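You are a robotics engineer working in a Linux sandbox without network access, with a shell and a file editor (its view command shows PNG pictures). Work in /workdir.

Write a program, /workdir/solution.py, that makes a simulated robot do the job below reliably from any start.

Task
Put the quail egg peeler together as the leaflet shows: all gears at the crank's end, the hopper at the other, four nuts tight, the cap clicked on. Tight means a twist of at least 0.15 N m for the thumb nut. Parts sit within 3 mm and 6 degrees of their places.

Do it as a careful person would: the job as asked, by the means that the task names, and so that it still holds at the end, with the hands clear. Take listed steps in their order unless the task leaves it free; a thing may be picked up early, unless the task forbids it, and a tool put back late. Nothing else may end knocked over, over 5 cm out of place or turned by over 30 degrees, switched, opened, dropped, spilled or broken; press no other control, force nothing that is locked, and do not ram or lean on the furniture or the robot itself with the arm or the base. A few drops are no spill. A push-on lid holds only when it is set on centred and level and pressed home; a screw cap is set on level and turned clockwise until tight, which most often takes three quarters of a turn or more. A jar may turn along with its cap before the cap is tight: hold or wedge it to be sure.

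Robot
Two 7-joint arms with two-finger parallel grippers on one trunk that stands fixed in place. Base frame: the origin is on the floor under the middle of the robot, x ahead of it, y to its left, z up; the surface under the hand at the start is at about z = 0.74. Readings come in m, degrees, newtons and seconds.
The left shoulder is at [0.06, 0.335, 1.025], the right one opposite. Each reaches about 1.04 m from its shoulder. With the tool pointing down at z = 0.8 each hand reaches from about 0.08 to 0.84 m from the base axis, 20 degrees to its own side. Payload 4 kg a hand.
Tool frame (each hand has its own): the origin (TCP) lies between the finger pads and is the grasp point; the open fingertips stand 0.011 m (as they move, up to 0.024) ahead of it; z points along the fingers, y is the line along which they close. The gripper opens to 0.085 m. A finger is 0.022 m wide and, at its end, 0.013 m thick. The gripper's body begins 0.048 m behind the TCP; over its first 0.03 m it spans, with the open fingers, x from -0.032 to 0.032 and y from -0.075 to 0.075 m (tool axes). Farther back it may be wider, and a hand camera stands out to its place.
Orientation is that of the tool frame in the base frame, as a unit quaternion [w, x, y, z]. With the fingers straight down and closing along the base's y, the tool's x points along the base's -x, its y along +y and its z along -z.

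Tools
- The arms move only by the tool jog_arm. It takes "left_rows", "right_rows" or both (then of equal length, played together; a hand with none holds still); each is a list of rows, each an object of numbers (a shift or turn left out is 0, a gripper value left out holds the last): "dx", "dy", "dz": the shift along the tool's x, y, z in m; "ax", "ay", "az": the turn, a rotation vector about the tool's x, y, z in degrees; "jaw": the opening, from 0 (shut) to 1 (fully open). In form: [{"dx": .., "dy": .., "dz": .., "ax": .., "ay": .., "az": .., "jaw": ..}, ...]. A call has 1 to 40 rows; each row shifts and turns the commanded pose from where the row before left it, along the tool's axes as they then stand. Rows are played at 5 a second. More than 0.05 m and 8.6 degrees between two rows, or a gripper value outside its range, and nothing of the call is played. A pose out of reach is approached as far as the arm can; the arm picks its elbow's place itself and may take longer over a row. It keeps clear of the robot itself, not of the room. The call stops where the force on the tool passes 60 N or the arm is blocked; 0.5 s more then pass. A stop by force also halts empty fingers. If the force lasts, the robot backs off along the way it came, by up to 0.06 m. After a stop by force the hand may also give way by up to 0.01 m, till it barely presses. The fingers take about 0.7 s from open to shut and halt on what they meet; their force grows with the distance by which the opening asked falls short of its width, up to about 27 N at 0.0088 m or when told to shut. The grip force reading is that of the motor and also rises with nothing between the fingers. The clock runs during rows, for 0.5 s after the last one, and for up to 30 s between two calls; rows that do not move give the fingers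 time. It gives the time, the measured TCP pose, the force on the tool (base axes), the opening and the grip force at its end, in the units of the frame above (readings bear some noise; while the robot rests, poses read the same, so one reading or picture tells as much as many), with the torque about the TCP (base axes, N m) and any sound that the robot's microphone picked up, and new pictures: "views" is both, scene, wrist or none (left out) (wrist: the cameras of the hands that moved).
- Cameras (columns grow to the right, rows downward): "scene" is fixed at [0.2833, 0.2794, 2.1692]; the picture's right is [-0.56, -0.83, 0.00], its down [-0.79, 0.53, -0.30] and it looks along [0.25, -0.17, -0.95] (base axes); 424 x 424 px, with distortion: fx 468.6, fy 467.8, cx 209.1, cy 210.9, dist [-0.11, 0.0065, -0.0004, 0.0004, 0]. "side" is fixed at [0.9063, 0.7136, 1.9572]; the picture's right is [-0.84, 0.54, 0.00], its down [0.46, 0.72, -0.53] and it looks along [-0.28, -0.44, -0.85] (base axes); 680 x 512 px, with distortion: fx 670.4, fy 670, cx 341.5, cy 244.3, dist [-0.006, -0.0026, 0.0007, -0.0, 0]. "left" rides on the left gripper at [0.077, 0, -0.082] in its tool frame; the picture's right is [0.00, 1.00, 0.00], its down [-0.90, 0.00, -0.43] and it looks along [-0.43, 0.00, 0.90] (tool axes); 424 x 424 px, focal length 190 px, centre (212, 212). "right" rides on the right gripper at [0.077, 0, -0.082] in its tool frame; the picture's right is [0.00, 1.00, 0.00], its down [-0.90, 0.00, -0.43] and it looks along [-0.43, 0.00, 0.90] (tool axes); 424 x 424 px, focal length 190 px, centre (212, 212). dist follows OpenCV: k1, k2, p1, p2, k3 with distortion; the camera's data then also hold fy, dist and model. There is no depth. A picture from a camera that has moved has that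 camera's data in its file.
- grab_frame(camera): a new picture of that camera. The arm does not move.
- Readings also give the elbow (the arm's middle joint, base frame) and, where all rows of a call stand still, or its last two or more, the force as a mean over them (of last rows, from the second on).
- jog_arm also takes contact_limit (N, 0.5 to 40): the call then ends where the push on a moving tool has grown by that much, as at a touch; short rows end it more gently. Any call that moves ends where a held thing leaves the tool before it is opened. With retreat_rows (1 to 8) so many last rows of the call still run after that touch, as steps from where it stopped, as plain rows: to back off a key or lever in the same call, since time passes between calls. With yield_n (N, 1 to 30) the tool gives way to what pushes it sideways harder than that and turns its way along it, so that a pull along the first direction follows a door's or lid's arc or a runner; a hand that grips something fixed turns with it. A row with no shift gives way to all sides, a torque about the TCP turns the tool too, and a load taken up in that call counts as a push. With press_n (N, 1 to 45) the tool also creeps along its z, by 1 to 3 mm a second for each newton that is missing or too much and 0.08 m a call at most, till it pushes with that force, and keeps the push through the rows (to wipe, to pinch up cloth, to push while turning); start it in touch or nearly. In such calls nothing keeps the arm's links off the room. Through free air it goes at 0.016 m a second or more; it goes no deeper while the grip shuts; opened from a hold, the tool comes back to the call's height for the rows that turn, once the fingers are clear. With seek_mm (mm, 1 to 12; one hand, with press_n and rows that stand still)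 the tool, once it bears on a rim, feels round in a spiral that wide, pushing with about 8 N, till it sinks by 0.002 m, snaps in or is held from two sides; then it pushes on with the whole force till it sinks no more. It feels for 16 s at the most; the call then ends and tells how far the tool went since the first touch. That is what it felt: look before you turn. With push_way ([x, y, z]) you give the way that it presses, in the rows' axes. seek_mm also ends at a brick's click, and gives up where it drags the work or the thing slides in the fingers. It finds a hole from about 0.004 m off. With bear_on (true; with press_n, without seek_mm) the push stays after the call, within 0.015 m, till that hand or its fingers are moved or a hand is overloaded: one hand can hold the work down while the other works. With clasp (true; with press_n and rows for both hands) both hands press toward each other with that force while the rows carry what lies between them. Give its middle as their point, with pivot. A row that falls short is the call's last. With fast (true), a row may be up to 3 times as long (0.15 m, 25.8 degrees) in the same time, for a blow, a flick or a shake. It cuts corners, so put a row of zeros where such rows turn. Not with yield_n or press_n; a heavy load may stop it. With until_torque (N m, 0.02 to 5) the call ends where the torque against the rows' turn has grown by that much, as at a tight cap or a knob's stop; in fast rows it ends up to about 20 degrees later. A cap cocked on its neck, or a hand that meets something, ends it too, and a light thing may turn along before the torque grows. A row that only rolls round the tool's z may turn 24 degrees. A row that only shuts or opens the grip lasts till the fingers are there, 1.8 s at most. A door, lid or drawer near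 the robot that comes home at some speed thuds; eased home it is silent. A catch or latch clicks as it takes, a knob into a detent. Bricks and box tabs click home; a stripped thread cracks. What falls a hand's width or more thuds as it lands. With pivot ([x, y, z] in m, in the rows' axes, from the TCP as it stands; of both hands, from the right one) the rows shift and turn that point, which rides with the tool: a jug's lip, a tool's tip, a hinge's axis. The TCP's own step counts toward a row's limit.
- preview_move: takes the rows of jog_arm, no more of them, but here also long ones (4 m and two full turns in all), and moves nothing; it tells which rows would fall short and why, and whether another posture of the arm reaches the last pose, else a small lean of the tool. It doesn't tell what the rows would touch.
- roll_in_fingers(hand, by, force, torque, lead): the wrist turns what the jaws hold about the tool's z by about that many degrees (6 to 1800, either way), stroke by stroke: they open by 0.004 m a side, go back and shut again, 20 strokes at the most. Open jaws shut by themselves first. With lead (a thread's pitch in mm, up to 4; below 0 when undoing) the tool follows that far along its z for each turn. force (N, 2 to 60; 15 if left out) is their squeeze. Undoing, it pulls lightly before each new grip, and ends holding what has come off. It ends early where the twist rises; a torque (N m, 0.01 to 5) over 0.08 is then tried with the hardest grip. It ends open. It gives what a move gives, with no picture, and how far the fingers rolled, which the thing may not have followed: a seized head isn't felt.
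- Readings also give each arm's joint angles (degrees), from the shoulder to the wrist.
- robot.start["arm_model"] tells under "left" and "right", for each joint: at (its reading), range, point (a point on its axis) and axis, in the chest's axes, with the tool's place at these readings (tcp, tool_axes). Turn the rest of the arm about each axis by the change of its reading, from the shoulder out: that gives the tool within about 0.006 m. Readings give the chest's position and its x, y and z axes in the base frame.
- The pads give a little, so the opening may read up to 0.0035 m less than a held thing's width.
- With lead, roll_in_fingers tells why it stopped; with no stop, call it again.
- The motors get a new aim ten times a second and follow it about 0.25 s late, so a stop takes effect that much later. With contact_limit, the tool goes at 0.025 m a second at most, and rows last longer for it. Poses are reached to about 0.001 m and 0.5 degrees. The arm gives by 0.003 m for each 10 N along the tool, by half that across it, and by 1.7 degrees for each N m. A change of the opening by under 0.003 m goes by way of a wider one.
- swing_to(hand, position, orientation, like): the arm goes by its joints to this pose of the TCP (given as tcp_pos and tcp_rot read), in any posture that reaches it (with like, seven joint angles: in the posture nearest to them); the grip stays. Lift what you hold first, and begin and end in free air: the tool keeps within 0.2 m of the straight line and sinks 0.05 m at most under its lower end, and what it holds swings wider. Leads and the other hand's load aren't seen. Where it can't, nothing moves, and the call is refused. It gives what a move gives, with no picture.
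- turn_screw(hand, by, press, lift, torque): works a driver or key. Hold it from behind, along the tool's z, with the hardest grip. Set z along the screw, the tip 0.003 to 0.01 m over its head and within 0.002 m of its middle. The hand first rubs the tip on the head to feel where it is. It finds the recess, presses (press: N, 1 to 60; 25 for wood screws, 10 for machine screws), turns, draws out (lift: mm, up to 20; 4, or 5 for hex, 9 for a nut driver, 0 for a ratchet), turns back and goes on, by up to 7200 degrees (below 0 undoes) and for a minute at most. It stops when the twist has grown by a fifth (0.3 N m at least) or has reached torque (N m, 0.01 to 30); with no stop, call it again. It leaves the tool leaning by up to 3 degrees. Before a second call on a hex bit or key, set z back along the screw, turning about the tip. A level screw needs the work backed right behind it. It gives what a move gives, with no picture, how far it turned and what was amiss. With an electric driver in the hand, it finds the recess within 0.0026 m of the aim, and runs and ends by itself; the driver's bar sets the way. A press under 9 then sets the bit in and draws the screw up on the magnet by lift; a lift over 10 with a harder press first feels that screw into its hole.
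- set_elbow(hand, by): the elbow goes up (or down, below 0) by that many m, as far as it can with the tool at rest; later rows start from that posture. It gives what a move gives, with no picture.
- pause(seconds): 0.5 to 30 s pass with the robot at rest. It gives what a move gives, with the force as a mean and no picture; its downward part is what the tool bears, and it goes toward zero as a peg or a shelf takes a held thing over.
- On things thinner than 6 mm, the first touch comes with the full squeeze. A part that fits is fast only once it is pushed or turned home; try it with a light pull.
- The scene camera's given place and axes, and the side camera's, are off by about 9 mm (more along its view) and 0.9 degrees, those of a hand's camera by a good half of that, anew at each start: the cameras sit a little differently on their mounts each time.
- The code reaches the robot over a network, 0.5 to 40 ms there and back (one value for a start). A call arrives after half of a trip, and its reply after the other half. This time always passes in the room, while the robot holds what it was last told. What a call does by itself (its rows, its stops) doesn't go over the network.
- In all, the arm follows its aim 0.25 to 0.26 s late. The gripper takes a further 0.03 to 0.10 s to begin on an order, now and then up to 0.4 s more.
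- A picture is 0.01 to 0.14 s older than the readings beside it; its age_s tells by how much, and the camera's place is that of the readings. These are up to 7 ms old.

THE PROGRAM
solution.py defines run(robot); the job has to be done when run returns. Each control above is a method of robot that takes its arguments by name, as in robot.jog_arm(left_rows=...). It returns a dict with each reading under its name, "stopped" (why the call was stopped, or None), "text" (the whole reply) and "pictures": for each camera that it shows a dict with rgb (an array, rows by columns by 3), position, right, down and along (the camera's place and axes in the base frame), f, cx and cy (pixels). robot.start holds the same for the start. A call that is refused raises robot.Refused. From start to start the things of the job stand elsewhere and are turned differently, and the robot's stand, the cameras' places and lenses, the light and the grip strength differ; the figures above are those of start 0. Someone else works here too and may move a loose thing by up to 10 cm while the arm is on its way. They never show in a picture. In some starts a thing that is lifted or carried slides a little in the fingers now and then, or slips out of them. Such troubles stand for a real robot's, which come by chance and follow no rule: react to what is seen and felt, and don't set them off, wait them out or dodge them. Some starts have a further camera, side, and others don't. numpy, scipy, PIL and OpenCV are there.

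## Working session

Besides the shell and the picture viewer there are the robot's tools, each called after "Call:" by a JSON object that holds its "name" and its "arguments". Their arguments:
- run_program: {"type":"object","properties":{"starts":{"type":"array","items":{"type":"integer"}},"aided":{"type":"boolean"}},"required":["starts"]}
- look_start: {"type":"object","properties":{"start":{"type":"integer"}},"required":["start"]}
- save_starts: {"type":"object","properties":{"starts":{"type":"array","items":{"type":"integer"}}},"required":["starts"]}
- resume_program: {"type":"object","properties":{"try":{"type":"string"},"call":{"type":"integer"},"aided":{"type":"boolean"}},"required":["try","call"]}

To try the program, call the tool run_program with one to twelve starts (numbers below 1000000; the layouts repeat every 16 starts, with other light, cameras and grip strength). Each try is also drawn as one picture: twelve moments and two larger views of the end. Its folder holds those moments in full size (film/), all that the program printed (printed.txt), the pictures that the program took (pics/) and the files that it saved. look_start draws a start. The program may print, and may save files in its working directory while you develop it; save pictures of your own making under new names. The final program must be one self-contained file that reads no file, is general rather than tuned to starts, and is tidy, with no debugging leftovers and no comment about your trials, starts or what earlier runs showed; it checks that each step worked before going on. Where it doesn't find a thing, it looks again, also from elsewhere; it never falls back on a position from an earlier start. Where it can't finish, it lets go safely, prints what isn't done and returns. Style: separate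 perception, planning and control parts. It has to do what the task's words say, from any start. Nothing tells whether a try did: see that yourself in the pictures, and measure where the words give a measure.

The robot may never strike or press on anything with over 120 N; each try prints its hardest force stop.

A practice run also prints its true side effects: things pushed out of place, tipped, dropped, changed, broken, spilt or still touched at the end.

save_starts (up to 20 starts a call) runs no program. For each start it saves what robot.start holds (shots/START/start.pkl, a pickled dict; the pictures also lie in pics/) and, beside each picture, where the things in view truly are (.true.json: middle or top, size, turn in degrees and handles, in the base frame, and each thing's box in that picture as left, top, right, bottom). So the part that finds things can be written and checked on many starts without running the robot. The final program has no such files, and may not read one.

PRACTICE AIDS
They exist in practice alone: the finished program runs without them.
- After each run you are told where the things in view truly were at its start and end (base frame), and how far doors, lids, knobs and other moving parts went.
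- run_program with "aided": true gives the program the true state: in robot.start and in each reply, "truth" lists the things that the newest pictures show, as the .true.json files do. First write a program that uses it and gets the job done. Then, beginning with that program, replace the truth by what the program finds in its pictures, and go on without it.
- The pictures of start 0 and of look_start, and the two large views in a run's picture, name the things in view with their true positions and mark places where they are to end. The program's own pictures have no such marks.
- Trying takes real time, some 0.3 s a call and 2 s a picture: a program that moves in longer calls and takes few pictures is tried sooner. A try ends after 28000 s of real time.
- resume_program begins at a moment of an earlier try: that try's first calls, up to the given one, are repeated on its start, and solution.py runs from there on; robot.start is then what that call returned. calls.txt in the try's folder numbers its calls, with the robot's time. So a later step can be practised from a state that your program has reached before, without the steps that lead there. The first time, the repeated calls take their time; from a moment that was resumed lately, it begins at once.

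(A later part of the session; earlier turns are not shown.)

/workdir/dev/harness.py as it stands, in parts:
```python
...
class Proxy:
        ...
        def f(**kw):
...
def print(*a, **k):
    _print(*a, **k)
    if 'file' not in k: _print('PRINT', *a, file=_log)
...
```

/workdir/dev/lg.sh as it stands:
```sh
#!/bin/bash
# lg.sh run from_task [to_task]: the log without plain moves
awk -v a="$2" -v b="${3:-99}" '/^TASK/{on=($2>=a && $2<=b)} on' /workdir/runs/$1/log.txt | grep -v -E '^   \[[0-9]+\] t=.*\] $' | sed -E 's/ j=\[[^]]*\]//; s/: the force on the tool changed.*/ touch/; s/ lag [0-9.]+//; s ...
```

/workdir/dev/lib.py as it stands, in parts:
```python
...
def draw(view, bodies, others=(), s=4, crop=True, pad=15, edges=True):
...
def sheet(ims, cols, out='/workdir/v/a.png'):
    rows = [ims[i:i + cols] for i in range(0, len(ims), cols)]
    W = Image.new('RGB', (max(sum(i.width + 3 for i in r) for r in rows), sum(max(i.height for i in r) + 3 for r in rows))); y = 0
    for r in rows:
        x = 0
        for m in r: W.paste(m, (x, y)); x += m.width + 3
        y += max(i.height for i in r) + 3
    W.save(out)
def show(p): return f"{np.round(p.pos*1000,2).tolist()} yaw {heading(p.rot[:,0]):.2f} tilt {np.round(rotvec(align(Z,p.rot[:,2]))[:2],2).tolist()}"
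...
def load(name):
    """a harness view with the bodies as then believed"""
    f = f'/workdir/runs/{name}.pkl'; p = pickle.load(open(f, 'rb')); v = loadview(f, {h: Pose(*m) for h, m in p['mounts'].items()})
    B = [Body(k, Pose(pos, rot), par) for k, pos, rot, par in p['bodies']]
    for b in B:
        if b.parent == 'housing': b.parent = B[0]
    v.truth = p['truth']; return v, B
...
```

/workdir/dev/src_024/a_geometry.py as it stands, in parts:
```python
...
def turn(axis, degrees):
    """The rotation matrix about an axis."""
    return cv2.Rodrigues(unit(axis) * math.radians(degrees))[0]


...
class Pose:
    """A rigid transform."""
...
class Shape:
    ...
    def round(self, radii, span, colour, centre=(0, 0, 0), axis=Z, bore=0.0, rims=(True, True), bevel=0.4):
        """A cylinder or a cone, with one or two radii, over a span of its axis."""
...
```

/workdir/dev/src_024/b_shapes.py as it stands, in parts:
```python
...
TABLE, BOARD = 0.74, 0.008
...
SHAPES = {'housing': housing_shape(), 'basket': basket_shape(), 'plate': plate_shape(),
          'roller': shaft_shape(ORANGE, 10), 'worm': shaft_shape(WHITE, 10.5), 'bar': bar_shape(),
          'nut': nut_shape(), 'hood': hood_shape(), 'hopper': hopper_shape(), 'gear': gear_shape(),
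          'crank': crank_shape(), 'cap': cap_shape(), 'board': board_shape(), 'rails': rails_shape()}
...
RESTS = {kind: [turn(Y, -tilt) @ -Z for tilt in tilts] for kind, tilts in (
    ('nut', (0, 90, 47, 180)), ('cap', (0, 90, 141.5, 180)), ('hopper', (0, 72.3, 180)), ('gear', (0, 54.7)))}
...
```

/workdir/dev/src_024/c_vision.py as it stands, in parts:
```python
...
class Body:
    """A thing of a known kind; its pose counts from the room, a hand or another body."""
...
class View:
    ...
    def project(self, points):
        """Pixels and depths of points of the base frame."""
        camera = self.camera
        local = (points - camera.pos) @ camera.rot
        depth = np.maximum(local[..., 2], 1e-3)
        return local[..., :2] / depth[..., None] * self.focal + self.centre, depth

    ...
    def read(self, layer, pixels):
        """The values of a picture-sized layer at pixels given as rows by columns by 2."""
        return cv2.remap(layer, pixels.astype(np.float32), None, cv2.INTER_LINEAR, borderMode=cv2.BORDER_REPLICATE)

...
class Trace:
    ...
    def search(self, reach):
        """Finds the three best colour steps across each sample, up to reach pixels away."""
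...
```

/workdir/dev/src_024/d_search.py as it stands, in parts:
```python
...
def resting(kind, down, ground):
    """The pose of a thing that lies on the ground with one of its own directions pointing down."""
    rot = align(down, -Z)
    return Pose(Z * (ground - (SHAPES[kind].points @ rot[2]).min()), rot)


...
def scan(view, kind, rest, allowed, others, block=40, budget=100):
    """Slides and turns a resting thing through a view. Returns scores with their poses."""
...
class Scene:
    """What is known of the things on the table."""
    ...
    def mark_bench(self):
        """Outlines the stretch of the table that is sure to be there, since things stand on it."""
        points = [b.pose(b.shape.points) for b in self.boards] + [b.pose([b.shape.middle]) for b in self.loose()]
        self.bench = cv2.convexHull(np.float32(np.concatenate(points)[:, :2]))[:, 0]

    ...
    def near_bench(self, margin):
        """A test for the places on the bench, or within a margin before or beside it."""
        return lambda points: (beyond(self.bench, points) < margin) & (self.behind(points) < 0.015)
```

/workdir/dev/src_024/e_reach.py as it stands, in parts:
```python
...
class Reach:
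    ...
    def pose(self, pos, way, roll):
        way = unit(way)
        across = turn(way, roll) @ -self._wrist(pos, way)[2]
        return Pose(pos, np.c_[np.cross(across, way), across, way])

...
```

```bash
cd /workdir && W=200 dev/lg.sh 024_start90 24 24 | grep -v "^     " | head -90
```

```text
TASK 24 fitting the gear (14,) after call 789 t=3215 wall 22:52:11
  assignment [503.9,241.6,748.0] yaw 2.1 tilt [0,0] left cost 0.1 grip [0,0,55.0] tilt 0 skew 0
   [791] picture v246
  refit gear 0.74 n=81 [504.7,241.5,748.0] yaw 2.1 tilt [0,0] moved [0.8,-0.1,0] [0,0,0] true-fit [-0.7,1.5,0] yaw -107.0 tilt 0
  refine gear 0.74 [504.7,241.5,748.0] yaw 2.1 tilt [0,0] true-fit [-0.7,1.5,0] yaw -107.0 tilt 0
  feel: False off [-1.9,-1.6,0.3] 
PRINT While fitting the gear: the fingers did not close on the gear as planned.
   [799] picture v247
   [801] picture v248
   [803] picture v249
  search gear
  search gear
  refit gear 0.77 n=242 [549.7,273.6,747.7] yaw -1.5 tilt [0.4,-0.3] moved [0.1,0,-0.1] [0,0,0] true-fit [0.5,0.5,0.3] yaw -103.0 tilt 0
  refine gear 0.77 [549.4,273.4,748.0] yaw -1.5 tilt [0,0] true-fit [0.6,0.6,0] yaw -103.0 tilt 0
  refit gear 0.45 n=20 [541.1,106.4,748.7] yaw -137.3 tilt [36.9,-41.8] moved [0.1,-0.3,-0.4] [0,-0.2,-0.1] true-fit [23.8,180.7,9.8] yaw -103.0 tilt 0
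  refine gear 0.45 [540.9,106.0,748.3] yaw -138.1 tilt [35.6,-41.5] true-fit [24.0,180.7,9.8] yaw -103.0 tilt 0
  refit gear 0.40 n=265 [563.4,258.0,758.8] yaw 129.1 tilt [-43.8,-40.7] moved [0,-0.2,0.8] [-1.6,-2.1,0.8] true-fit [0.8,0.8,1.2] yaw -103.0 tilt 0
  refine gear 0.38 [563.1,260.0,756.3] yaw 132.3 tilt [-38.3,-39.1] true-fit [0.9,0.3,1.8] yaw -103.0 tilt 0
  make_out gear near [505.0,241.0] [549.4,273.4,748.0] yaw -1.5 tilt [0,0] true-fit [0.6,0.6,0] yaw -103.0 tilt 0
  assignment [549.4,273.4,748.0] yaw -1.5 tilt [0,0] left cost 0.0 grip [0,0,55.0] tilt 0 skew 0
   [805] picture v250
  refit gear 0.74 n=82 [549.0,272.9,748.0] yaw -1.5 tilt [0,0] moved [-0.4,-0.5,0] [0,0,0] true-fit [1.0,1.1,0] yaw -103.0 tilt 0
  refine gear 0.73 [549.0,272.9,748.0] yaw -1.5 tilt [0,0] true-fit [1.0,1.1,0] yaw -103.0 tilt 0
  feel: False off [0.3,0.4,0.7] 
   [811] picture v251
  refit gear 0.65 n=46 in hand moved [-1.9,-0.2,-0.5] [0,0,0] true-fit [0.2,0.6,-0.4] yaw -140.0 tilt 0
  watch_housing True [  0.85 283.6 ] [450.9,51.0,740.1] yaw -97.6 tilt [-0.1,0.1] true-fit [1.1,0.8,-0.1] yaw -98.0 tilt 0
   [814] picture v252
  refit gear 0.69 n=46 in hand moved [-0.3,-0.2,0.3] [0,-0.1,0] true-fit [0.6,0.2,0.1] yaw -140.0 tilt 0
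  watch_housing True [  0.85 576.4 ] [450.9,51.0,740.2] yaw -97.6 tilt [-0.1,0] true-fit [1.1,0.8,-0.2] yaw -98.0 tilt 0
   [818] t=3285.1 40 l [433.8,-72.2,885.5] w=19.1 F=[1.2,1.1,-0.7] Tz=-0.02 stopped in row 31 (left hand) touch
  feel: True off [0.4,-0.2,32.2] [124.0,0.6,89.2] yaw 60.0 tilt [0.2,0.2]
  feel: False off [0.2,-0.2,2.8] [123.9,0.3,59.8] yaw 59.6 tilt [0.1,0.3]
   [822] picture v253
  watch_housing True [  0.83 274.6 ] [451.2,51.2,740.2] yaw -97.5 tilt [-0.1,0] true-fit [0.8,0.6,-0.2] yaw -98.0 tilt 0
  refit gear 0.52 n=74 [123.6,0.2,60.0] yaw 60.0 tilt [0,0] moved [-0.3,-0.1,0] [0,0,0] true-fit [-0.2,0.2,-0.4] yaw -140.0 tilt 0
   [824] picture v254
   [826] picture v255
  watch_housing True [  0.78 270.6 ] [451.6,50.7,740.3] yaw -97.5 tilt [-0.1,0.1] true-fit [0.3,1.1,-0.3] yaw -98.0 tilt 0
  refit gear 0.53 n=143 [123.9,-0.4,59.8] yaw 60.0 tilt [0.1,0] moved [0.3,-0.6,-0.2] [0.1,0,0] true-fit [-0.2,1.0,-0.2] yaw -140.0 tilt 0
PRINT While fitting the gear: the gear does not sit in its place.
  assignment [435.2,-72.1,800.2] yaw -37.5 tilt [-0.1,0] left cost 0.0 grip [0,0,55.0] tilt 0 skew 0
   [828] picture v256
  refit gear 0.63 n=73 [435.5,-72.9,800.2] yaw -37.5 tilt [-0.1,0] moved [0.2,-0.9,0] [0,0,0] true-fit [-0.5,1.9,-0.2] yaw -140.0 tilt 0
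  refine gear 0.68 [435.2,-73.3,798.7] yaw -37.5 tilt [0,0] true-fit [-0.2,2.3,1.3] yaw -140.0 tilt 0
  feel: False off [-0.6,-0.3,-0.3] 
   [834] picture v257
  refit gear 0.68 n=52 in hand moved [0.8,0.9,-1.6] [0.9,-0.6,0.1] true-fit [-0.3,1.6,-0.4] yaw -137.0 tilt 0
  watch_housing True [  0.84 129.6 ] [452.0,50.6,740.3] yaw -97.5 tilt [-0.1,0.1] true-fit [-0.1,1.2,-0.3] yaw -98.0 tilt 0
   [836] picture v258
  refit gear 0.69 n=53 in hand moved [-0.1,0.3,0.1] [0,0,0] true-fit [0.2,1.9,-0.5] yaw -137.0 tilt 1
  watch_housing True [  0.85 229.2 ] [452.0,50.6,740.3] yaw -97.6 tilt [-0.1,0.1] true-fit [-0.1,1.2,-0.3] yaw -98.0 tilt 0
   [840] t=3320.0 40 l [434.4,-70.5,925.6] w=19.5 F=[-0.7,0.1,0.1] Tz=0.0 stopped in row 5 (left hand) touch
  feel: True off [0.9,1.9,74.6] [121.9,0.4,131.6] yaw 59.8 tilt [-0.2,0.2]
   [841] t=3329.2 2 l [433.7,-72.3,853.9] w=19.5 F=[0.3,0.5,0.1] Tz=-0.06 the left tool went since the first touch: [-0.0009,-0.0019,-0.072] | stopped in row 2 (left hand): it sank and bears again,or 
   [844] picture v259
  watch_housing True [ 0.74 60.2 ] [453.0,50.6,740.3] yaw -97.8 tilt [-0.1,0.1] true-fit [-1.0,1.1,-0.3] yaw -98.0 tilt 0
  refit gear 0.67 n=73 [124.4,0.1,59.9] yaw 60.0 tilt [0,0.1] moved [0.6,0.2,-0.1] [0,0.1,0] true-fit [-0.2,1.5,-0.3] yaw -137.0 tilt 0
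```

```bash
cd /workdir && grep -n -B14 -A6 "^PRINT While" runs/024_start81/log.txt | cut -c1-220; grep -n -E "boss|refine nut" runs/024_start81/log.txt | head -20; echo; grep -n -B22 -A2 "^PRINT While" runs/024_start95/log.txt | cut -c1-220;  grep -n -E "boss|refine nut" runs/024_start95/log.txt | head -20
```

```text
582-  refit nut 0.63 n=57 [447.2, -428.1, 755.3] yaw -91.0 tilt [-30.6, 176.9] moved [0.9, -0.2, 1.3] [0.1, -0.4, -0.2] true-fit [92.7, 324.1, 83.7] yaw -51.0 tilt 0 1.4s
583-  boss 0.11
584-  refine nut 0.86 [447.4, -426.2, 740.0] yaw -91.0 tilt [0.0, 0.0] true-fit [92.6, 322.2, 85.0] yaw -51.0 tilt 0 1s
585-  assignment [447.4, -426.2, 740.0] yaw -91.0 tilt [0.0, 0.0] right cost 2.2 grip [0.0, 0.0, 27.0] tilt 0 skew 0 0s
586-   [303] t=884.8 5 r [447.8, -425.0, 833.6] w=37.8 F=[1.2, 0.5, 0.2] Tz=0.01 j=[9, 32, 32, 114, -24, 41, 127] 
587-   [304] picture v074 lag 1.2
588-  refit nut 0.85 n=40 [447.3, -425.9, 740.0] yaw -91.0 tilt [-0.0, -0.0] moved [-0.1, 0.3, 0.0] [-0.0, -0.0, -0.0] true-fit [92.7, 321.9, 85.0] yaw -51.0 tilt 0 0.1s
589-  boss -0.02
590-  refine nut 0.85 [447.3, -425.9, 740.0] yaw -91.0 tilt [0.0, 0.0] true-fit [92.7, 321.9, 85.0] yaw -51.0 tilt 0 0s
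591-   [305] t=886.3 4 r [446.8, -427.0, 791.1] w=37.8 F=[0.6, -0.3, -0.2] Tz=0.02 j=[5, 36, 27, 116, -29, 35, 131] 
592-   [306] t=887.2 2 r [447.6, -425.5, 792.5] w=37.8 F=[0.8, 0.2, 0.8] Tz=0.02 j=[5, 36, 27, 115, -28, 35, 130] 
593-   [307] t=889.5 8 r [445.8, -425.6, 770.6] w=38.0 F=[0.2, 0.2, 1.3] Tz=0.0 j=[3, 39, 24, 116, -30, 31, 132] stopped in row 8 (right hand): the force on the tool changed by as much as was asked; the commanded pose no
594-  feel: True off [-1.5, 0.3, 3.4] 
595-   [308] t=891.4 7 r [447.0, -427.5, 839.8] w=37.6 F=[0.8, -0.9, 0.3] Tz=0.03 j=[8, 31, 31, 113, -23, 42, 126] 
596:PRINT While fitting the nut: the fingers met something before they were round the nut.
597-   [309] t=895.1 15 r [339.3, -528.9, 1030.1] w=37.6 F=[0.3, -0.1, 0.5] Tz=-0.01 j=[12, 8, 55, 104, -7, 72, 70] 
598-   [310] t=900.3 23 l [601.9, 384.6, 1054.7] w=85.0 F=[-0.4, -0.2, 0.6] Tz=0.01 j=[-15, 35, -19, 58, 11, 88, -98] 
599-   [311] picture v075 lag 1.2
600-   [312] t=902.8 9 l [597.0, 84.4, 1051.6] w=85.0 F=[0.9, -0.8, -0.7] Tz=-0.01 j=[15, 44, -26, 44, 18, 95, -100] 
601-   [313] picture v076 lag 0.9
602-   [314] t=906.2 14 l [339.1, 532.4, 1031.0] w=85.0 F=[0.4, 0.4, 0.1] Tz=0.01 j=[-44, 7, -9, 102, 1, 71, -60] 
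105:  boss 0.15
106:  refine nut 0.93 [433.9, -217.9, 748.0] yaw -0.7 tilt [0.0, 0.0] true-fit [0.1, -1.1, 0.0] yaw 137.0 tilt 0 2s
108:  boss 0.17
109:  refine nut 0.87 [433.2, -258.9, 748.0] yaw -1.3 tilt [0.0, 0.0] true-fit [-0.2, -1.1, 0.0] yaw -88.0 tilt 0 2s
111:  boss 0.39
112:  refine nut 0.74 [446.4, -427.9, 754.0] yaw -0.8 tilt [161.2, 80.1] true-fit [-36.4, 117.9, 8.0] yaw 65.0 tilt 0 2s
114:  boss 0.23
115:  refine nut 0.75 [410.9, -308.6, 748.0] yaw 1.0 tilt [0.0, 0.0] true-fit [-0.9, -1.4, 0.0] yaw 65.0 tilt 0 22s
402:  boss 0.03
403:  refine nut 0.90 [433.0, -259.3, 748.0] yaw -1.3 tilt [0.0, 0.0] true-fit [0.0, -0.7, -0.0] yaw -88.0 tilt 0 0s
448:  boss 0.04
449:  refine nut 0.87 [410.3, -309.0, 748.0] yaw 1.0 tilt [0.0, 0.0] true-fit [-0.3, -1.0, -0.0] yaw 65.0 tilt 0 0s
533:  boss 0.01
534:  refine nut 0.87 [433.0, -218.7, 748.0] yaw -0.7 tilt [0.0, 0.0] true-fit [1.0, -0.3, -0.0] yaw 137.0 tilt 0 0s
583:  boss 0.11
584:  refine nut 0.86 [447.4, -426.2, 740.0] yaw -91.0 tilt [0.0, 0.0] true-fit [92.6, 322.2, 85.0] yaw -51.0 tilt 0 1s
589:  boss -0.02
590:  refine nut 0.85 [447.3, -425.9, 740.0] yaw -91.0 tilt [0.0, 0.0] true-fit [92.7, 321.9, 85.0] yaw -51.0 tilt 0 0s
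677:  boss 0.03
678:  refine nut 0.92 [447.4, -426.0, 740.0] yaw -0.0 tilt [0.0, 0.0] true-fit [92.6, 322.0, 85.0] yaw -51.0 tilt 0 1s

642-  feel: False off [0.4, -0.2, 0.8] 
643-   [319] t=848.5 24 l [440.2, 107.7, 857.0] w=33.4 F=[0.4, 0.4, -0.2] Tz=0.02 j=[-10, 54, -73, 102, 56, 69, 49] 
644-   [320] t=856.8 26 l [440.4, 108.8, 857.4] w=33.4 F=[0.6, -0.3, -1.1] Tz=-0.01 j=[-10, 55, -73, 102, 56, 69, 130] 
645-   [321] t=866.4 29 l [440.5, 107.8, 856.3] w=33.4 F=[0.8, 0.3, 0.2] Tz=0.01 j=[-10, 55, -73, 102, 57, 69, 130] 
646-   [322] t=875.9 29 l [441.2, 109.1, 855.1] w=33.4 F=[0.0, 0.1, -0.1] Tz=-0.01 j=[-10, 54, -72, 102, 56, 68, 130] 
647-   [323] t=885.5 29 l [439.5, 108.3, 854.0] w=33.4 F=[0.3, -0.5, -0.2] Tz=-0.03 j=[-11, 60, -79, 102, 61, 75, 126] 
648-   [324] t=895.2 29 l [440.7, 107.7, 854.0] w=32.4 F=[-0.1, -0.1, 0.4] Tz=-0.01 j=[-11, 60, -79, 102, 61, 74, 130] 
649-   [325] t=901.9 20 l [439.9, 108.9, 854.0] w=33.5 F=[0.5, -0.4, 0.2] Tz=-0.02 j=[48, 32, 27, 105, -19, 47, -18] 
650-   [326] picture v082 lag 1.3
651-  watch_housing True [  0.87 190.2 ] [528.6, 44.9, 739.8] yaw 3.0 tilt [0.2, 0.1] true-fit [0.3, 0.5, 0.2] yaw 3.0 tilt 0 0s
652-  refit nut 0.83 n=42 [-84.9, 68.0, 85.1] yaw -0.0 tilt [0.0, 0.0] moved [0.1, -0.0, -0.4] [0.0, 0.0, -0.0] true-fit [0.7, 1.0, -0.3] yaw 79.0 tilt 0 0.1s
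653-TASK 18 fitting the nut (11,) after call 326 t=902 wall 21:46:08
654-  assignment [398.1, -229.0, 754.0] yaw 3.6 tilt [100.1, -149.6] None 0s
655-  righting [398.1, -229.0, 754.0] yaw 3.6 tilt [100.1, -149.6] right cost 27.4 grip [-8.0, 0.0, -14.0] tilt 177 skew 0 -> [454.9, -124.9, 763.7] yaw -45.0 tilt [-77.8, -77.8] world tilts 3 67 6s
656-   [327] t=912.3 18 l [338.9, 531.1, 1029.5] w=33.5 F=[0.1, 0.7, 0.1] Tz=0.0 j=[19, 10, 65, 104, -10, 72, -46] 
657-   [328] t=919.0 29 r [386.5, -229.9, 834.9] w=37.3 F=[-0.1, 0.2, 0.6] Tz=-0.01 j=[0, 25, -22, 126, 20, 30, 146] 
658-   [329] picture v083 lag 0.7
659-  refit nut 0.64 n=57 [398.7, -220.8, 756.0] yaw 18.1 tilt [113.4, 52.3] moved [3.0, 3.0, 5.0] [-51.8, -18.9, 8.8] true-fit [0.9, -3.0, -4.0] yaw 147.0 tilt 13 1.4s
660-  refine nut 0.65 [397.9, -220.9, 757.3] yaw 18.1 tilt [113.4, 52.3] true-fit [1.7, -2.9, -5.3] yaw 147.0 tilt 13 1s
661-  assignment [397.9, -220.9, 757.3] yaw 18.1 tilt [113.4, 52.3] None 0s
662-  righting [397.9, -220.9, 757.3] yaw 114.8 tilt [113.4, 52.3] None ->  6s
663-  relay None -> None 7s
664:PRINT While fitting the nut: there is no way to take the nut to its place.
665-   [330] t=936.3 28 r [341.4, -529.7, 1028.1] w=37.3 F=[-1.1, -0.2, -0.3] Tz=0.04 j=[-30, 6, 6, 103, 0, 70, 61] 
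666-   [331] t=938.7 9 l [605.6, 384.6, 1049.8] w=85.0 F=[-0.1, -0.8, 0.4] Tz=0.0 j=[18, 40, 54, 60, -31, 94, -71] 
100:  boss 0.06
101:  refine nut 0.85 [385.6, -117.2, 740.0] yaw -3.4 tilt [0.0, 0.0] true-fit [1.4, 0.2, -0.0] yaw -179.0 tilt 0 2s
103:  boss 0.25
104:  refine nut 0.82 [401.6, -229.0, 740.0] yaw 3.2 tilt [0.0, 0.0] true-fit [1.4, 0.0, 1.0] yaw 146.0 tilt 13 2s
106:  boss 0.03
107:  refine nut 0.72 [430.3, -168.4, 748.0] yaw 1.8 tilt [0.0, 0.0] true-fit [0.7, -0.6, -0.0] yaw 18.0 tilt 0 23s
163:  boss 0.03
164:  refine nut 0.90 [478.4, -401.4, 740.0] yaw -0.6 tilt [0.0, 0.0] true-fit [-75.4, 172.4, 1.0] yaw 146.0 tilt 13 0s
166:  refine nut 0.69 [484.6, -402.2, 745.8] yaw 163.6 tilt [-12.8, -45.2] true-fit [-76.7, 171.8, -2.5] yaw 146.0 tilt 13 1s
168:  boss 0.02
169:  refine nut 0.89 [478.5, -401.4, 740.0] yaw 180.0 tilt [0.0, 0.0] true-fit [-75.5, 172.4, 1.0] yaw 146.0 tilt 13 1s
171:  boss 0.44
172:  refine nut 0.75 [385.3, -118.3, 759.4] yaw 170.1 tilt [176.1, 37.2] true-fit [1.7, 1.3, -5.4] yaw -179.0 tilt 0 1s
472:  boss 0.41
473:  refine nut 0.62 [398.1, -229.0, 754.0] yaw 3.6 tilt [100.1, -149.6] true-fit [3.9, -0.0, 1.0] yaw 147.0 tilt 13 1s
478:  boss 0.06
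479:  refine nut 0.87 [386.2, -116.9, 740.0] yaw -3.4 tilt [0.0, 0.0] true-fit [0.8, -0.1, -0.0] yaw -179.0 tilt 0 0s
527:  boss -0.04
528:  refine nut 0.87 [478.2, -401.4, 740.0] yaw -0.6 tilt [0.0, 0.0] true-fit [-76.2, 172.4, 1.0] yaw 147.0 tilt 13 0s
611:  boss 0.07
```

```bash
cd /workdir && cat dev/lib.py dev/ed.py; W=150 dev/lg.sh 024_start92 0 0 | sed -n '/make_out nut near \[393/,/make_out cap/p' | grep -v -E "boss|refit" | head -120
```

```text
import glob, pickle, sys, os, time
from PIL import Image, ImageDraw
for f in sorted(glob.glob('/workdir/src/[a-z]_*.py')):
    exec(compile(open(f).read(), f, 'exec'), globals())
def quat(q): return Rotation.from_quat([q[1], q[2], q[3], q[0]]).as_matrix()
CAM_IN_TOOL = Pose([0.077, 0, -0.082], Rotation.from_matrix(np.array([[0, 1, 0], [-0.9025, 0, -0.4306], [-0.4306, 0, 0.9025]]).T).as_matrix())
def oldview(name, mounts):
    run, n = name.split('/'); p = pickle.load(open(glob.glob(f'/workdir/runs/{run}_*/{n}.pkl')[0], 'rb'))
    k = int(n.split('_')[1]); hand = 'left' if (k < 32 if run == '004' else k < 14) else 'right'
    r = p['reply']
    if hand + '_tcp_pos' in r:
        tools = {hand: Pose(r[hand + '_tcp_pos'], quat(r[hand + '_tcp_rot']))}; w = {hand: max(r[hand + '_width'], 0)}
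    else:
        u, _, vt = np.linalg.svd(np.c_[p['right'], p['down'], p['along']])
        tools = {hand: Pose(p['position'], u @ vt) @ CAM_IN_TOOL.inv()}; w = {hand: .085}
    v = View(p, hand, tools, w, mounts); v.name = name; v.rgb = p['rgb']; return v
def draw(view, bodies, others=(), s=4, crop=True, pad=15, edges=True):
    rgb = getattr(view, 'rgb', None)
    if rgb is None: rgb = view.image.clip(0, 255).astype(np.uint8)
    pts = []
    for b in bodies:
        t = Trace(view, b, list(bodies) + list(others))
        if not len(t): continue
        t.search(2); m, w, _ = t.errors(1.0)
        pts += [(p, n, mm, ww, r) for p, n, mm, ww, r in zip(t.pixels, t.normals, m, w, t.rim)]
    x0 = y0 = 0; x1 = y1 = 424
    if crop is True and pts:
        P = np.array([p[0] for p in pts]); x0, y0 = np.maximum(P.min(0) - pad, 0).astype(int); x1, y1 = np.minimum(P.max(0) + pad, 424).astype(int)
    elif isinstance(crop, tuple): x0, y0, x1, y1 = crop
    if s > 20: s = s / max(x1 - x0, y1 - y0)
    im = Image.fromarray(rgb[y0:y1, x0:x1]).resize((int((x1 - x0) * s), int((y1 - y0) * s)), Image.BICUBIC); d = ImageDraw.Draw(im)
    for p, n, m, w, r in pts if edges else []:
        q = (p - [x0, y0] + .5) * s; t = np.array([n[1], -n[0]]) * max(2, s * .6)
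        d.line([tuple(q - t), tuple(q + t)], fill=((255, 0, 255) if r else (0, 90, 255)) if w > .15 else (255, 0, 0))
    d.text((3, 3), getattr(view, 'name', ''), fill=(255, 255, 0))
    return im
def sheet(ims, cols, out='/workdir/v/a.png'):
    rows = [ims[i:i + cols] for i in range(0, len(ims), cols)]
    W = Image.new('RGB', (max(sum(i.width + 3 for i in r) for r in rows), sum(max(i.height for i in r) + 3 for r in rows))); y = 0
    for r in rows:
        x = 0
        for m in r: W.paste(m, (x, y)); x += m.width + 3
        y += max(i.height for i in r) + 3
    W.save(out)
def show(p): return f"{np.round(p.pos*1000,2).tolist()} yaw {heading(p.rot[:,0]):.2f} tilt {np.round(rotvec(align(Z,p.rot[:,2]))[:2],2).tolist()}"
def faces(views, body, others=()):
    """per solid and face: how far the pictures say that it lies farther out (mm)"""
    keys = {}; rows = []
    sh = body.shape
    for v in views:
        t = Trace(v, body, others)
        if not len(t): continue
        t.search(2.5); m, w, local = t.errors(1.0)
        rate = np.c_[t.normals, -(t.normals * local[:, :2]).sum(1) / local[:, 2]] * v.focal / local[:, 2:]
        g = rate @ v.camera.rot.T @ body.place(v.tools).rot * MM
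        for i in range(len(t)):
            k = t.solid[i]; C = sh.corners[k]; lo, hi = C.min(0), C.max(0); mid = (lo + hi) / 2; p = t.points[i]; e = []
            if len(C) == 24:
                a = sh.hulls[k][-2, :3]; ai = int(np.abs(a).argmax()); d = p - mid; d[ai] = 0
                e.append(((k, 'r', round(np.linalg.norm(d) / MM / 2) * 2 if np.linalg.norm(d) < .75 * (hi - lo)[ai - 1] / 2 else 'out'), g[i] @ unit(d)))
                if abs(t.tangents[i] @ a) < .5: s = p[ai] > mid[ai]; e.append(((k, 'xyz'[ai], round((hi if s else lo)[ai] / MM, 1)), g[i, ai]))
            else:
                for ai in range(3):
                    if abs(t.tangents[i, ai]) < .1: s = p[ai] > mid[ai]; e.append(((k, 'xyz'[ai], round((hi if s else lo)[ai] / MM, 1)), g[i, ai]))
            rows.append((e, m[i], w[i]))
            for kk, _ in e: keys.setdefault(kk, len(keys))
    A = np.zeros((len(rows), len(keys)))
    for i, (e, m, w) in enumerate(rows):
        for kk, c in e: A[i, keys[kk]] = c
    b = np.array([r[1] for r in rows]); w = np.array([r[2] for r in rows])
    N = A.T @ (A * w[:, None]) + np.eye(len(keys)) * .1; x = np.linalg.solve(N, A.T @ (w * b)); sd = np.sqrt(np.diag(np.linalg.inv(N)))
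    out = {}
    for kk, j in keys.items():
        if sd[j] < .5: out.setdefault(kk[0], []).append(f"{kk[1]}{kk[2]}:{x[j]:+.2f}")
    for k in sorted(out): print('  ', k, ' '.join(sorted(out[k])))
def names(run, pat): return [f"{run}/{os.path.basename(f)[:-4]}" for f in sorted(glob.glob(f'/workdir/runs/{run}_*/{pat}.pkl'))]
import json
KIND = {'peeler housing': 'housing', 'shell basket': 'basket', 'bearing plate': 'plate', 'clamp bar': 'bar', 'rubber roller': 'roller', 'feed worm': 'worm', 'peeler hood': 'hood', 'egg hopper': 'hopper', 'crown gear': 'gear', 'crank': 'crank', 'thumb nut': 'nut'}
def truth(k):
    seen = []
    for f in sorted(glob.glob(f'/workdir/shots/{k % 16}/pics/*.true.json')):
        t = json.load(open(f)); t = t if isinstance(t, list) else t['things']
        for e in t:
            if e['name'] in KIND and not any(e['name'] == o['name'] and np.allclose(e['centre'], o['centre'], atol=2e-3) for o in seen): seen.append(e)
    out = []
    for e in seen:
        kind = KIND[e['name']]; R = turn(Z, [v for kk, v in e.items() if 'turn' in kk or 'yaw' in kk][0])
        out.append(Body(kind, Pose(np.array(e['centre']) - R @ SHAPES[kind].middle, R)))
    return out
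def loadview(f, mounts):
    p = pickle.load(open(f, 'rb'))
    v = View(p, p['hand'], {h: Pose(*t) for h, t in p['tools'].items()}, p['widths'], mounts); v.rgb = p['rgb']; v.name = '/'.join(f.split('/')[-2:])[:-4]; return v
def loadviews(run, pat, mounts): return [loadview(f, mounts) for f in sorted(glob.glob(f'/workdir/runs/{run}/{pat}.pkl'))]
def load(name):
    """a harness view with the bodies as then believed"""
    f = f'/workdir/runs/{name}.pkl'; p = pickle.load(open(f, 'rb')); v = loadview(f, {h: Pose(*m) for h, m in p['mounts'].items()})
    B = [Body(k, Pose(pos, rot), par) for k, pos, rot, par in p['bodies']]
    for b in B:
        if b.parent == 'housing': b.parent = B[0]
    v.truth = p['truth']; return v, B
def nearest(B, kind, v, point=None):
    point = v.tools[v.hand].pos if point is None else np.array(point)
    return min((b for b in B if b.kind == kind), key=lambda b: np.linalg.norm(b.place(v.tools).pos - point))
import glob as _g
_S = {f: open(f).read() for f in _g.glob('/workdir/src/*.py') + ['/workdir/dev/harness.py']}
def sub(*args):
    a, b = args[-2:]
    hits = [f for f in _S for _ in range(_S[f].count(a))]
    if len(hits) > 1: hits = [f for f in hits if 'harness' not in f]
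    assert len(hits) == 1, (a[:200], hits); _S[hits[0]] = _S[hits[0]].replace(a, b)
def between(start, end, new):
    """replaces the text from start up to (not including) end"""
    hits = [f for f in _S for _ in range(_S[f].count(start))]; assert len(hits) == 1, (start, hits)
    s = _S[hits[0]]; i = s.index(start); j = s.index(end, i + 1) if end else len(s); _S[hits[0]] = s[:i] + new + s[j:]
def save():
    for f, s in _S.items(): open(f, 'w').write(s)
    print('saved')
  make_out nut near [393.0,-197.0] [391.6,-197.3,740.0] yaw -179.1 tilt [0,0] true-fit [-0.6,0.3,0] yaw 87.0 tilt 0
   [50] picture v023
   [52] picture v024
   [54] picture v025
  search nut
     0.62 [455.6,-343.2,739.1] yaw 0.3 tilt [-0.6,-1.6] true-fit [-64.4,146.1,0.9] yaw 87.0 tilt 0
  search nut
  search nut
  search nut
     0.78 [685.8,-105.8,760.0] yaw -180.0 tilt [76.1,163.0] true-fit [-273.8,43.8,-6.0] yaw -1.0 tilt 0
     0.59 [454.8,-342.9,757.6] yaw 178.5 tilt [54.5,168.6] true-fit [-64.1,146.1,-3.6] yaw 87.0 tilt 0
  refine nut 0.64 [456.0,-337.2,745.7] yaw -4.6 tilt [46.5,-6.6] true-fit [-64.2,145.2,-3.5] yaw 87.0 tilt 0
  refine nut 0.77 [683.1,-108.8,762.0] yaw -180.0 tilt [40.0,175.3] true-fit [-271.1,46.8,-8.0] yaw -1.0 tilt 0
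  refine nut 0.68 [460.0,-343.5,758.0] yaw 177.1 tilt [0.4,-149.3] true-fit [-65.4,146.5,-4.9] yaw 87.0 tilt 0
   [56] picture v026
   [58] picture v027
   [60] picture v028
  search nut
     0.70 [460.3,-333.8,747.2] yaw 0.0 tilt [0.1,0.1] true-fit [-69.3,136.8,-7.2] yaw 87.0 tilt 0
     0.50 [718.7,-405.8,745.6] yaw -0.0 tilt [0.7,0] true-fit [-327.7,208.9,-5.6] yaw 87.0 tilt 0
  search nut
     0.67 [399.3,-141.6,756.9] yaw -112.0 tilt [69.6,-56.7] true-fit [-12.9,-4.0,-9.9] yaw -161.0 tilt 0
     0.14 [759.9,-278.2,758.6] yaw -11.1 tilt [-73.3,-52.2] true-fit [-364.8,75.5,-11.6] yaw 87.0 tilt 0
  search nut
     0.66 [394.9,-153.9,752.7] yaw 66.0 tilt [-43.4,19.3] true-fit [-15.0,-1.9,-10.5] yaw -161.0 tilt 0
     0.24 [729.0,-200.1,751.3] yaw 34.4 tilt [-26.5,39.2] true-fit [-342.2,0.2,-9.1] yaw 87.0 tilt 0
  search nut
     0.66 [457.9,-337.3,762.8] yaw -180.0 tilt [5.6,179.1] true-fit [-67.0,140.3,-8.8] yaw 87.0 tilt 0
     0.40 [719.5,-408.0,761.8] yaw 180.0 tilt [-170.4,55.9] true-fit [-328.5,210.9,-7.8] yaw 87.0 tilt 0
  refine nut 0.74 [457.4,-329.6,753.5] yaw 16.2 tilt [30.4,35.9] true-fit [-70.3,135.9,-11.3] yaw 87.0 tilt 0
  refine nut 0.42 [719.6,-411.9,740.0] yaw -0.0 tilt [0,0] true-fit [-328.6,214.9,0] yaw 87.0 tilt 0
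  refine nut 0.65 [402.2,-140.6,759.5] yaw -126.1 tilt [68.3,-56.0] true-fit [-15.7,-5.0,-12.7] yaw -161.0 tilt 0
  refine nut 0.72 [395.4,-148.3,767.6] yaw 55.1 tilt [27.2,-177.9] true-fit [-13.4,-2.7,-13.6] yaw -161.0 tilt 0
  refine nut 0.71 [464.1,-341.8,757.6] yaw -168.7 tilt [-46.3,-118.2] true-fit [-67.9,142.7,-6.4] yaw 87.0 tilt 0
  refine nut 0.44 [719.6,-412.0,740.0] yaw 179.9 tilt [0,0] true-fit [-328.6,215.0,0] yaw 87.0 tilt 0
  make_out nut near [455.0,-343.0] NONE
   [63] picture v029
   [65] picture v030
   [67] picture v031
  search nut
     0.43 [509.4,285.5,743.1] yaw -0.3 tilt [0,0.9] true-fit [-97.5,-347.5,-3.1] yaw -1.0 tilt 0
     0.35 [491.3,479.6,751.0] yaw -0.1 tilt [0.6,0.6] true-fit [-79.4,-541.5,-11.0] yaw -1.0 tilt 0
  search nut
     0.57 [494.6,389.0,758.1] yaw -147.8 tilt [-1.6,-89.4] true-fit [-75.6,-451.1,-11.1] yaw -1.0 tilt 0
     0.43 [563.0,382.6,758.4] yaw -0.8 tilt [-2.9,88.5] true-fit [-158.0,-444.8,-11.5] yaw -1.0 tilt 0
  search nut
     0.60 [564.6,494.4,761.0] yaw 108.7 tilt [-48.2,-11.2] true-fit [-151.4,-561.6,-18.5] yaw -1.0 tilt 0
     0.55 [568.3,382.3,770.3] yaw -117.1 tilt [42.1,-19.3] true-fit [-154.2,-439.6,-28.1] yaw -1.0 tilt 0
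  search nut
     0.59 [509.9,291.7,760.9] yaw -177.5 tilt [-108.1,143.4] true-fit [-97.9,-353.7,-6.9] yaw -1.0 tilt 0
     0.37 [502.2,386.9,771.6] yaw -179.6 tilt [11.4,178.7] true-fit [-90.3,-448.9,-17.6] yaw -1.0 tilt 0
  refine nut 0.43 [510.9,285.0,762.0] yaw -0.3 tilt [180.0,2.8] true-fit [-98.9,-347.0,-8.0] yaw -1.0 tilt 0
  refine nut 0.59 [494.8,389.7,759.6] yaw -91.1 tilt [-1.8,-90.0] true-fit [-75.8,-451.8,-12.6] yaw -1.0 tilt 0
  refine nut 0.63 [562.7,382.9,759.6] yaw -87.3 tilt [-4.2,89.9] true-fit [-157.7,-445.2,-12.6] yaw -1.0 tilt 0
  refine nut 0.60 [564.2,494.1,762.0] yaw 108.0 tilt [-46.0,-9.8] true-fit [-151.1,-561.1,-19.8] yaw -1.0 tilt 0
  refine nut 0.57 [568.4,382.9,771.5] yaw -116.8 tilt [43.1,-18.7] true-fit [-154.4,-440.2,-29.3] yaw -1.0 tilt 0
  refine nut 0.58 [509.8,292.9,762.0] yaw -177.5 tilt [-156.4,89.0] true-fit [-97.8,-354.9,-8.0] yaw -1.0 tilt 0
  make_out nut near [561.0,495.0] NONE
   [69] picture v032
   [71] picture v033
   [73] picture v034
  search nut
     0.54 [511.3,294.3,741.4] yaw -6.3 tilt [0,0.4] true-fit [-99.4,-356.3,-1.4] yaw -1.0 tilt 0
     0.37 [544.6,475.0,752.6] yaw 0.1 tilt [0,0.3] true-fit [-132.6,-537.0,-12.6] yaw -1.0 tilt 0
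  search nut
     0.41 [485.3,482.6,760.3] yaw 102.1 tilt [86.8,26.3] true-fit [-75.3,-537.9,-13.2] yaw -1.0 tilt 0
     0.32 [560.6,463.2,767.6] yaw -160.6 tilt [29.1,-84.8] true-fit [-142.0,-522.9,-20.6] yaw -1.0 tilt 0
  search nut
     0.62 [551.3,487.3,762.1] yaw 85.7 tilt [-48.4,3.4] true-fit [-139.7,-554.5,-19.8] yaw -1.0 tilt 0
     0.55 [507.6,299.9,752.2] yaw -82.5 tilt [50.3,1.6] true-fit [-95.8,-356.5,-9.7] yaw -1.0 tilt 0
  search nut
     0.51 [511.4,294.1,762.0] yaw 174.8 tilt [-18.9,178.2] true-fit [-99.5,-356.1,-8.0] yaw -1.0 tilt 0
     0.42 [525.8,402.5,768.2] yaw 179.9 tilt [-46.3,-173.0] true-fit [-113.7,-464.5,-14.2] yaw -1.0 tilt 0
  refine nut 0.51 [511.5,293.7,762.0] yaw -6.3 tilt [-52.3,-172.2] true-fit [-99.5,-355.7,-8.0] yaw -1.0 tilt 0
  refine nut 0.63 [486.5,490.7,759.6] yaw -166.7 tilt [87.6,20.7] true-fit [-76.1,-545.9,-12.6] yaw -1.0 tilt 0
  refine nut 0.69 [561.6,496.2,759.8] yaw 85.1 tilt [-46.9,-2.7] true-fit [-149.4,-563.3,-17.6] yaw -1.0 tilt 0
  refine nut 0.44 [510.5,298.0,753.7] yaw -83.4 tilt [47.0,1.2] true-fit [-98.7,-354.9,-11.5] yaw -1.0 tilt 0
  refine nut 0.52 [511.3,293.5,762.0] yaw 174.7 tilt [108.8,143.4] true-fit [-99.3,-355.5,-8.0] yaw -1.0 tilt 0
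  refine nut 0.56 [526.4,405.3,767.4] yaw 179.8 tilt [78.9,-161.8] true-fit [-114.4,-467.3,-13.4] yaw -1.0 tilt 0
   [75] picture v035
   [77] picture v036
   [79] picture v037
  search nut
     0.41 [494.2,389.4,755.6] yaw -0.1 tilt [0,0.4] true-fit [-82.3,-451.4,-15.6] yaw -1.0 tilt 0
     0.20 [552.4,455.4,753.7] yaw 0.0 tilt [1.1,0.1] true-fit [-140.4,-517.2,-13.7] yaw -1.0 tilt 0
  search nut
     0.60 [494.4,398.6,759.5] yaw -37.9 tilt [4.0,-90.1] true-fit [-75.4,-460.2,-12.5] yaw -1.0 tilt 0
     0.45 [497.5,487.7,767.6] yaw -11.4 tilt [-90.2,-4.5] true-fit [-85.1,-556.6,-20.5] yaw -1.0 tilt 0
  search nut
     0.48 [562.6,495.0,760.2] yaw 109.1 tilt [-47.2,-14.6] true-fit [-149.0,-562.1,-17.7] yaw -1.0 tilt 0
     0.34 [500.3,498.3,754.9] yaw -104.9 tilt [43.8,-12.7] true-fit [-86.9,-555.5,-12.8] yaw -1.0 tilt 0
  search nut
     0.63 [509.4,292.1,761.4] yaw -178.0 tilt [85.4,157.5] true-fit [-97.5,-354.0,-7.4] yaw -1.0 tilt 0
     0.32 [563.1,559.2,754.9] yaw -179.8 tilt [89.0,155.5] true-fit [-151.1,-621.1,-0.9] yaw -1.0 tilt 0
  refine nut 0.51 [489.8,389.0,773.9] yaw -0.1 tilt [-83.5,159.4] true-fit [-77.8,-451.0,-19.9] yaw -1.0 tilt 0
  refine nut 0.65 [494.9,389.9,759.6] yaw -90.9 tilt [-1.4,-90.0] true-fit [-75.9,-452.0,-12.6] yaw -1.0 tilt 0
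  refine nut 0.61 [497.6,487.7,767.7] yaw 5.7 tilt [-89.6,-8.9] true-fit [-84.9,-556.6,-20.7] yaw -1.0 tilt 0
  refine nut 0.63 [564.6,493.6,762.3] yaw 102.6 tilt [-71.4,-7.4] true-fit [-151.9,-562.2,-17.5] yaw -1.0 tilt 0
  refine nut 0.62 [509.9,292.7,762.0] yaw -177.9 tilt [-93.7,153.7] true-fit [-97.9,-354.7,-8.0] yaw -1.0 tilt 0
  make_out nut near [510.0,294.0] [494.9,389.9,759.6] yaw -90.9 tilt [-1.4,-90.0] true-fit [-75.9,-452.0,-12.6] yaw -1.0 tilt 0
  search cap
     0.83 [508.9,294.5,747.7] yaw -0.0 tilt [-1.0,0.8] 
  search cap
     0.74 [504.8,301.8,755.7] yaw -61.5 tilt [81.4,34.5] 
  search cap
     0.70 [509.4,295.3,761.1] yaw 64.9 tilt [131.4,-57.5] 
  search cap
     0.79 [509.2,294.8,762.3] yaw 179.9 tilt [155.8,-87.6] 
   [81] picture v038
   [83] picture v039
   [85] picture v040
  search cap
     0.83 [509.4,294.5,747.9] yaw -0.0 tilt [-0.3,-0.7] 
     0.00 [706.4,552.3,748.0] yaw 0.0 tilt [0,0] 
  search cap
     0.76 [502.6,289.7,756.4] yaw -137.5 tilt [-57.1,70.2] 
  search cap
     0.65 [508.3,293.5,763.3] yaw -134.5 tilt [-103.7,99.5] 
  search cap
     0.82 [509.3,294.6,762.2] yaw 180.0 tilt [169.4,59.9] 
```

```bash
cd /workdir && cat > dev/t30.py <<'E'
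exec(open('dev/lib.py').read())
ims=[]
for n in ('023','024','025','026','027','028'):
    v,B=load('024_start92/v'+n); b=Body('nut',Pose((0.4552,-0.3331,0.7516),turn(X,90)))
    p=v.project(np.array([0.455,-0.34,0.75]))[0].astype(int)
    ims.append(draw(v,[b],B,s=6,crop=(p[0]-30,p[1]-30,p[0]+30,p[1]+30),edges=False))
for n in ('023','035','036'):
    v,B=load('024_start92/v'+n); ims.append(draw(v,[],B,s=0.85,crop=(0,0,424,424)))
sheet(ims,3)
E
OMP_NUM_THREADS=1 python dev/t30.py
```

```text
(no output)
```

View /workdir/v/a.png

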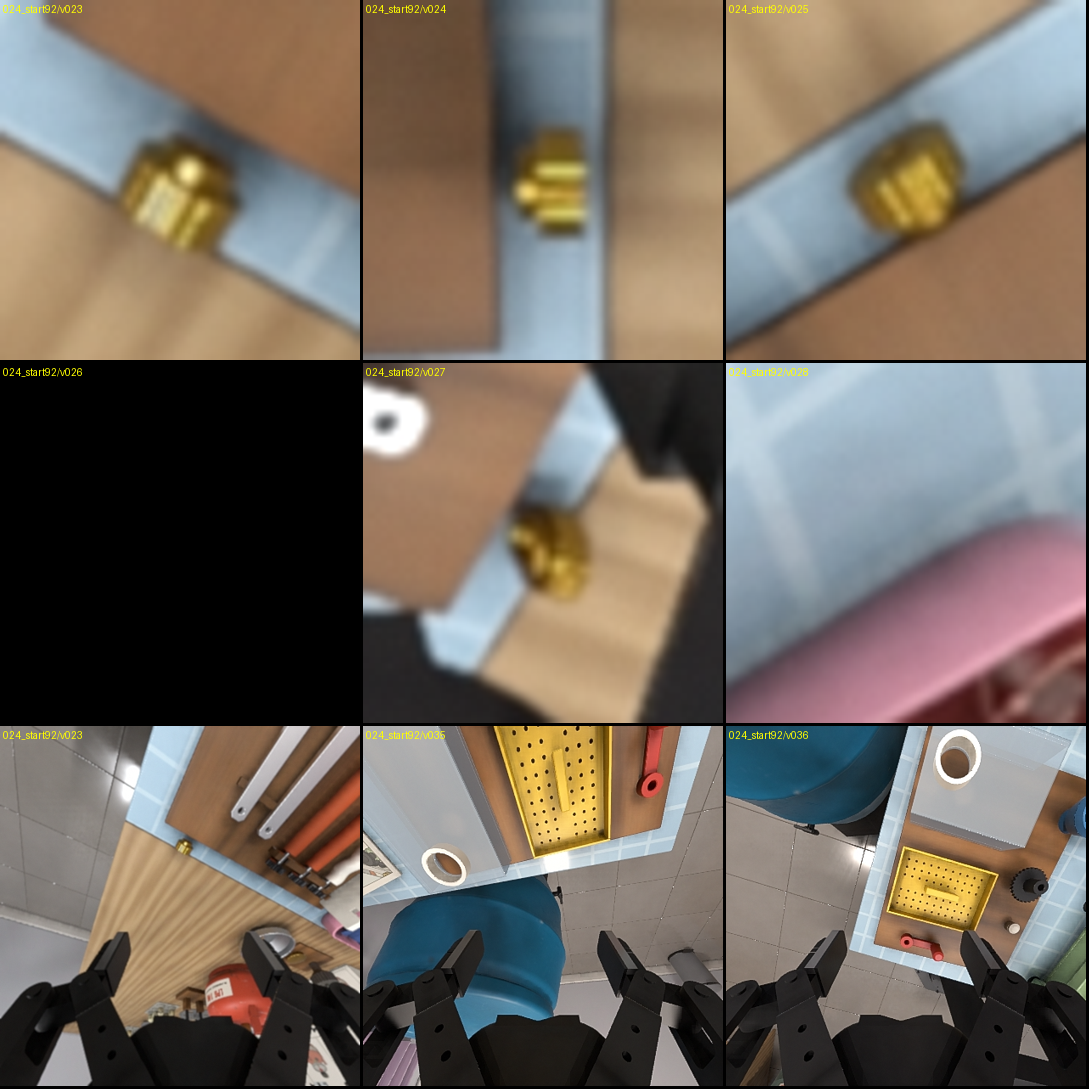

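```bash
cd /workdir && cat > dev/t31.py <<'E'
exec(open('dev/lib.py').read())
V=[load('024_start92/v'+n)[0] for n in ('023','024','025')]; B=load('024_start92/v025')[1]
sc=Scene(); sc.housing=B[0]; sc.boards=[b for b in B if b.kind=='board']; sc.parts=[b for b in B[1:] if b.kind!='board']; sc.mark_bench()
print([ (b.kind, np.round(b.pose.pos*1000).tolist()) for b in B if b.kind in ('nut','board')])
for down in RESTS['nut']:
    for v in V:
        t=time.time(); f=scan(v,'nut',resting('nut',down,TABLE+BOARD),sc.near_bench(.15),B); f.sort(key=lambda x:-x[0])
        print(np.round(down,2), len(f), f'{time.time()-t:.1f}s', [(round(s,2), np.round(p(SHAPES['nut'].middle)*1000).tolist()) for s,p in f[:4]])
    t=time.time(); r=search(V,'nut',sc.near_bench(.15),B,down=down); print('   ->', f'{time.time()-t:.1f}s',[(round(q,2),show(b.pose)) for q,b in r[:3]])
E
OMP_NUM_THREADS=1 python dev/t31.py
```

```text
[('board', [579.0, -200.0, 740.0]), ('board', [571.0, 392.0, 740.0]), ('nut', [383.0, -150.0, 740.0]), ('nut', [413.0, -62.0, 740.0]), ('nut', [392.0, -197.0, 740.0])]
[ 0.  0. -1.] 46 0.6s [(np.float64(0.76), [453.0, -340.0, 755.0]), (np.float64(0.67), [724.0, -363.0, 755.0]), (np.float64(0.64), [767.0, -387.0, 755.0]), (np.float64(0.58), [702.0, -265.0, 755.0])]
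[ 0.  0. -1.] 52 0.7s [(np.float64(0.91), [396.0, -203.0, 755.0]), (np.float64(0.9), [414.0, -71.0, 755.0]), (np.float64(0.8), [385.0, -152.0, 755.0]), (np.float64(0.75), [454.0, -343.0, 755.0])]
[ 0.  0. -1.] 65 0.8s [(np.float64(0.92), [394.0, -204.0, 755.0]), (np.float64(0.83), [381.0, -158.0, 755.0]), (np.float64(0.8), [453.0, -343.0, 755.0]), (np.float64(0.74), [700.0, -113.0, 755.0])]
   -> 2.4s [(np.float64(0.62), '[455.57, -343.17, 739.12] yaw 0.34 tilt [-0.62, -1.58]')]
[ 1.  0. -0.] 100 2.0s [(np.float64(0.79), [452.0, -340.0, 760.0]), (np.float64(0.78), [454.0, -342.0, 760.0]), (np.float64(0.77), [454.0, -341.0, 760.0]), (np.float64(0.75), [456.0, -339.0, 760.0])]
[ 1.  0. -0.] 100 1.7s [(np.float64(0.85), [395.0, -200.0, 760.0]), (np.float64(0.85), [394.0, -199.0, 760.0]), (np.float64(0.85), [392.0, -201.0, 760.0]), (np.float64(0.84), [387.0, -156.0, 760.0])]
[ 1.  0. -0.] 100 2.1s [(np.float64(0.86), [386.0, -162.0, 760.0]), (np.float64(0.86), [385.0, -160.0, 760.0]), (np.float64(0.85), [393.0, -210.0, 760.0]), (np.float64(0.85), [391.0, -205.0, 760.0])]
   -> 6.5s []
[ 0.73  0.   -0.68] 100 1.6s [(np.float64(0.81), [454.0, -340.0, 759.0]), (np.float64(0.8), [453.0, -339.0, 759.0]), (np.float64(0.8), [453.0, -340.0, 759.0]), (np.float64(0.79), [452.0, -340.0, 759.0])]
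[ 0.73  0.   -0.68] 100 1.6s [(np.float64(0.91), [397.0, -201.0, 759.0]), (np.float64(0.89), [395.0, -201.0, 759.0]), (np.float64(0.89), [398.0, -202.0, 759.0]), (np.float64(0.89), [393.0, -202.0, 759.0])]
[ 0.73  0.   -0.68] 100 2.0s [(np.float64(0.91), [394.0, -207.0, 759.0]), (np.float64(0.88), [391.0, -206.0, 759.0]), (np.float64(0.87), [395.0, -204.0, 759.0]), (np.float64(0.87), [395.0, -205.0, 759.0])]
   -> 6.2s []
[0. 0. 1.] 51 0.5s [(np.float64(0.8), [455.0, -343.0, 755.0]), (np.float64(0.66), [727.0, -363.0, 755.0]), (np.float64(0.62), [693.0, -268.0, 755.0]), (np.float64(0.58), [746.0, -365.0, 755.0])]
[0. 0. 1.] 57 0.6s [(np.float64(0.96), [393.0, -200.0, 755.0]), (np.float64(0.94), [386.0, -155.0, 755.0]), (np.float64(0.92), [414.0, -69.0, 755.0]), (np.float64(0.87), [386.0, -152.0, 755.0])]
[0. 0. 1.] 66 0.7s [(np.float64(0.94), [392.0, -204.0, 755.0]), (np.float64(0.89), [454.0, -342.0, 755.0]), (np.float64(0.76), [690.0, -107.0, 755.0]), (np.float64(0.67), [706.0, -266.0, 755.0])]
   -> 2.3s [(np.float64(0.78), '[685.8, -105.83, 759.97] yaw -179.99 tilt [76.07, 163.04]'), (np.float64(0.59), '[454.77, -342.94, 757.57] yaw 178.55 tilt [54.55, 168.56]')]
```

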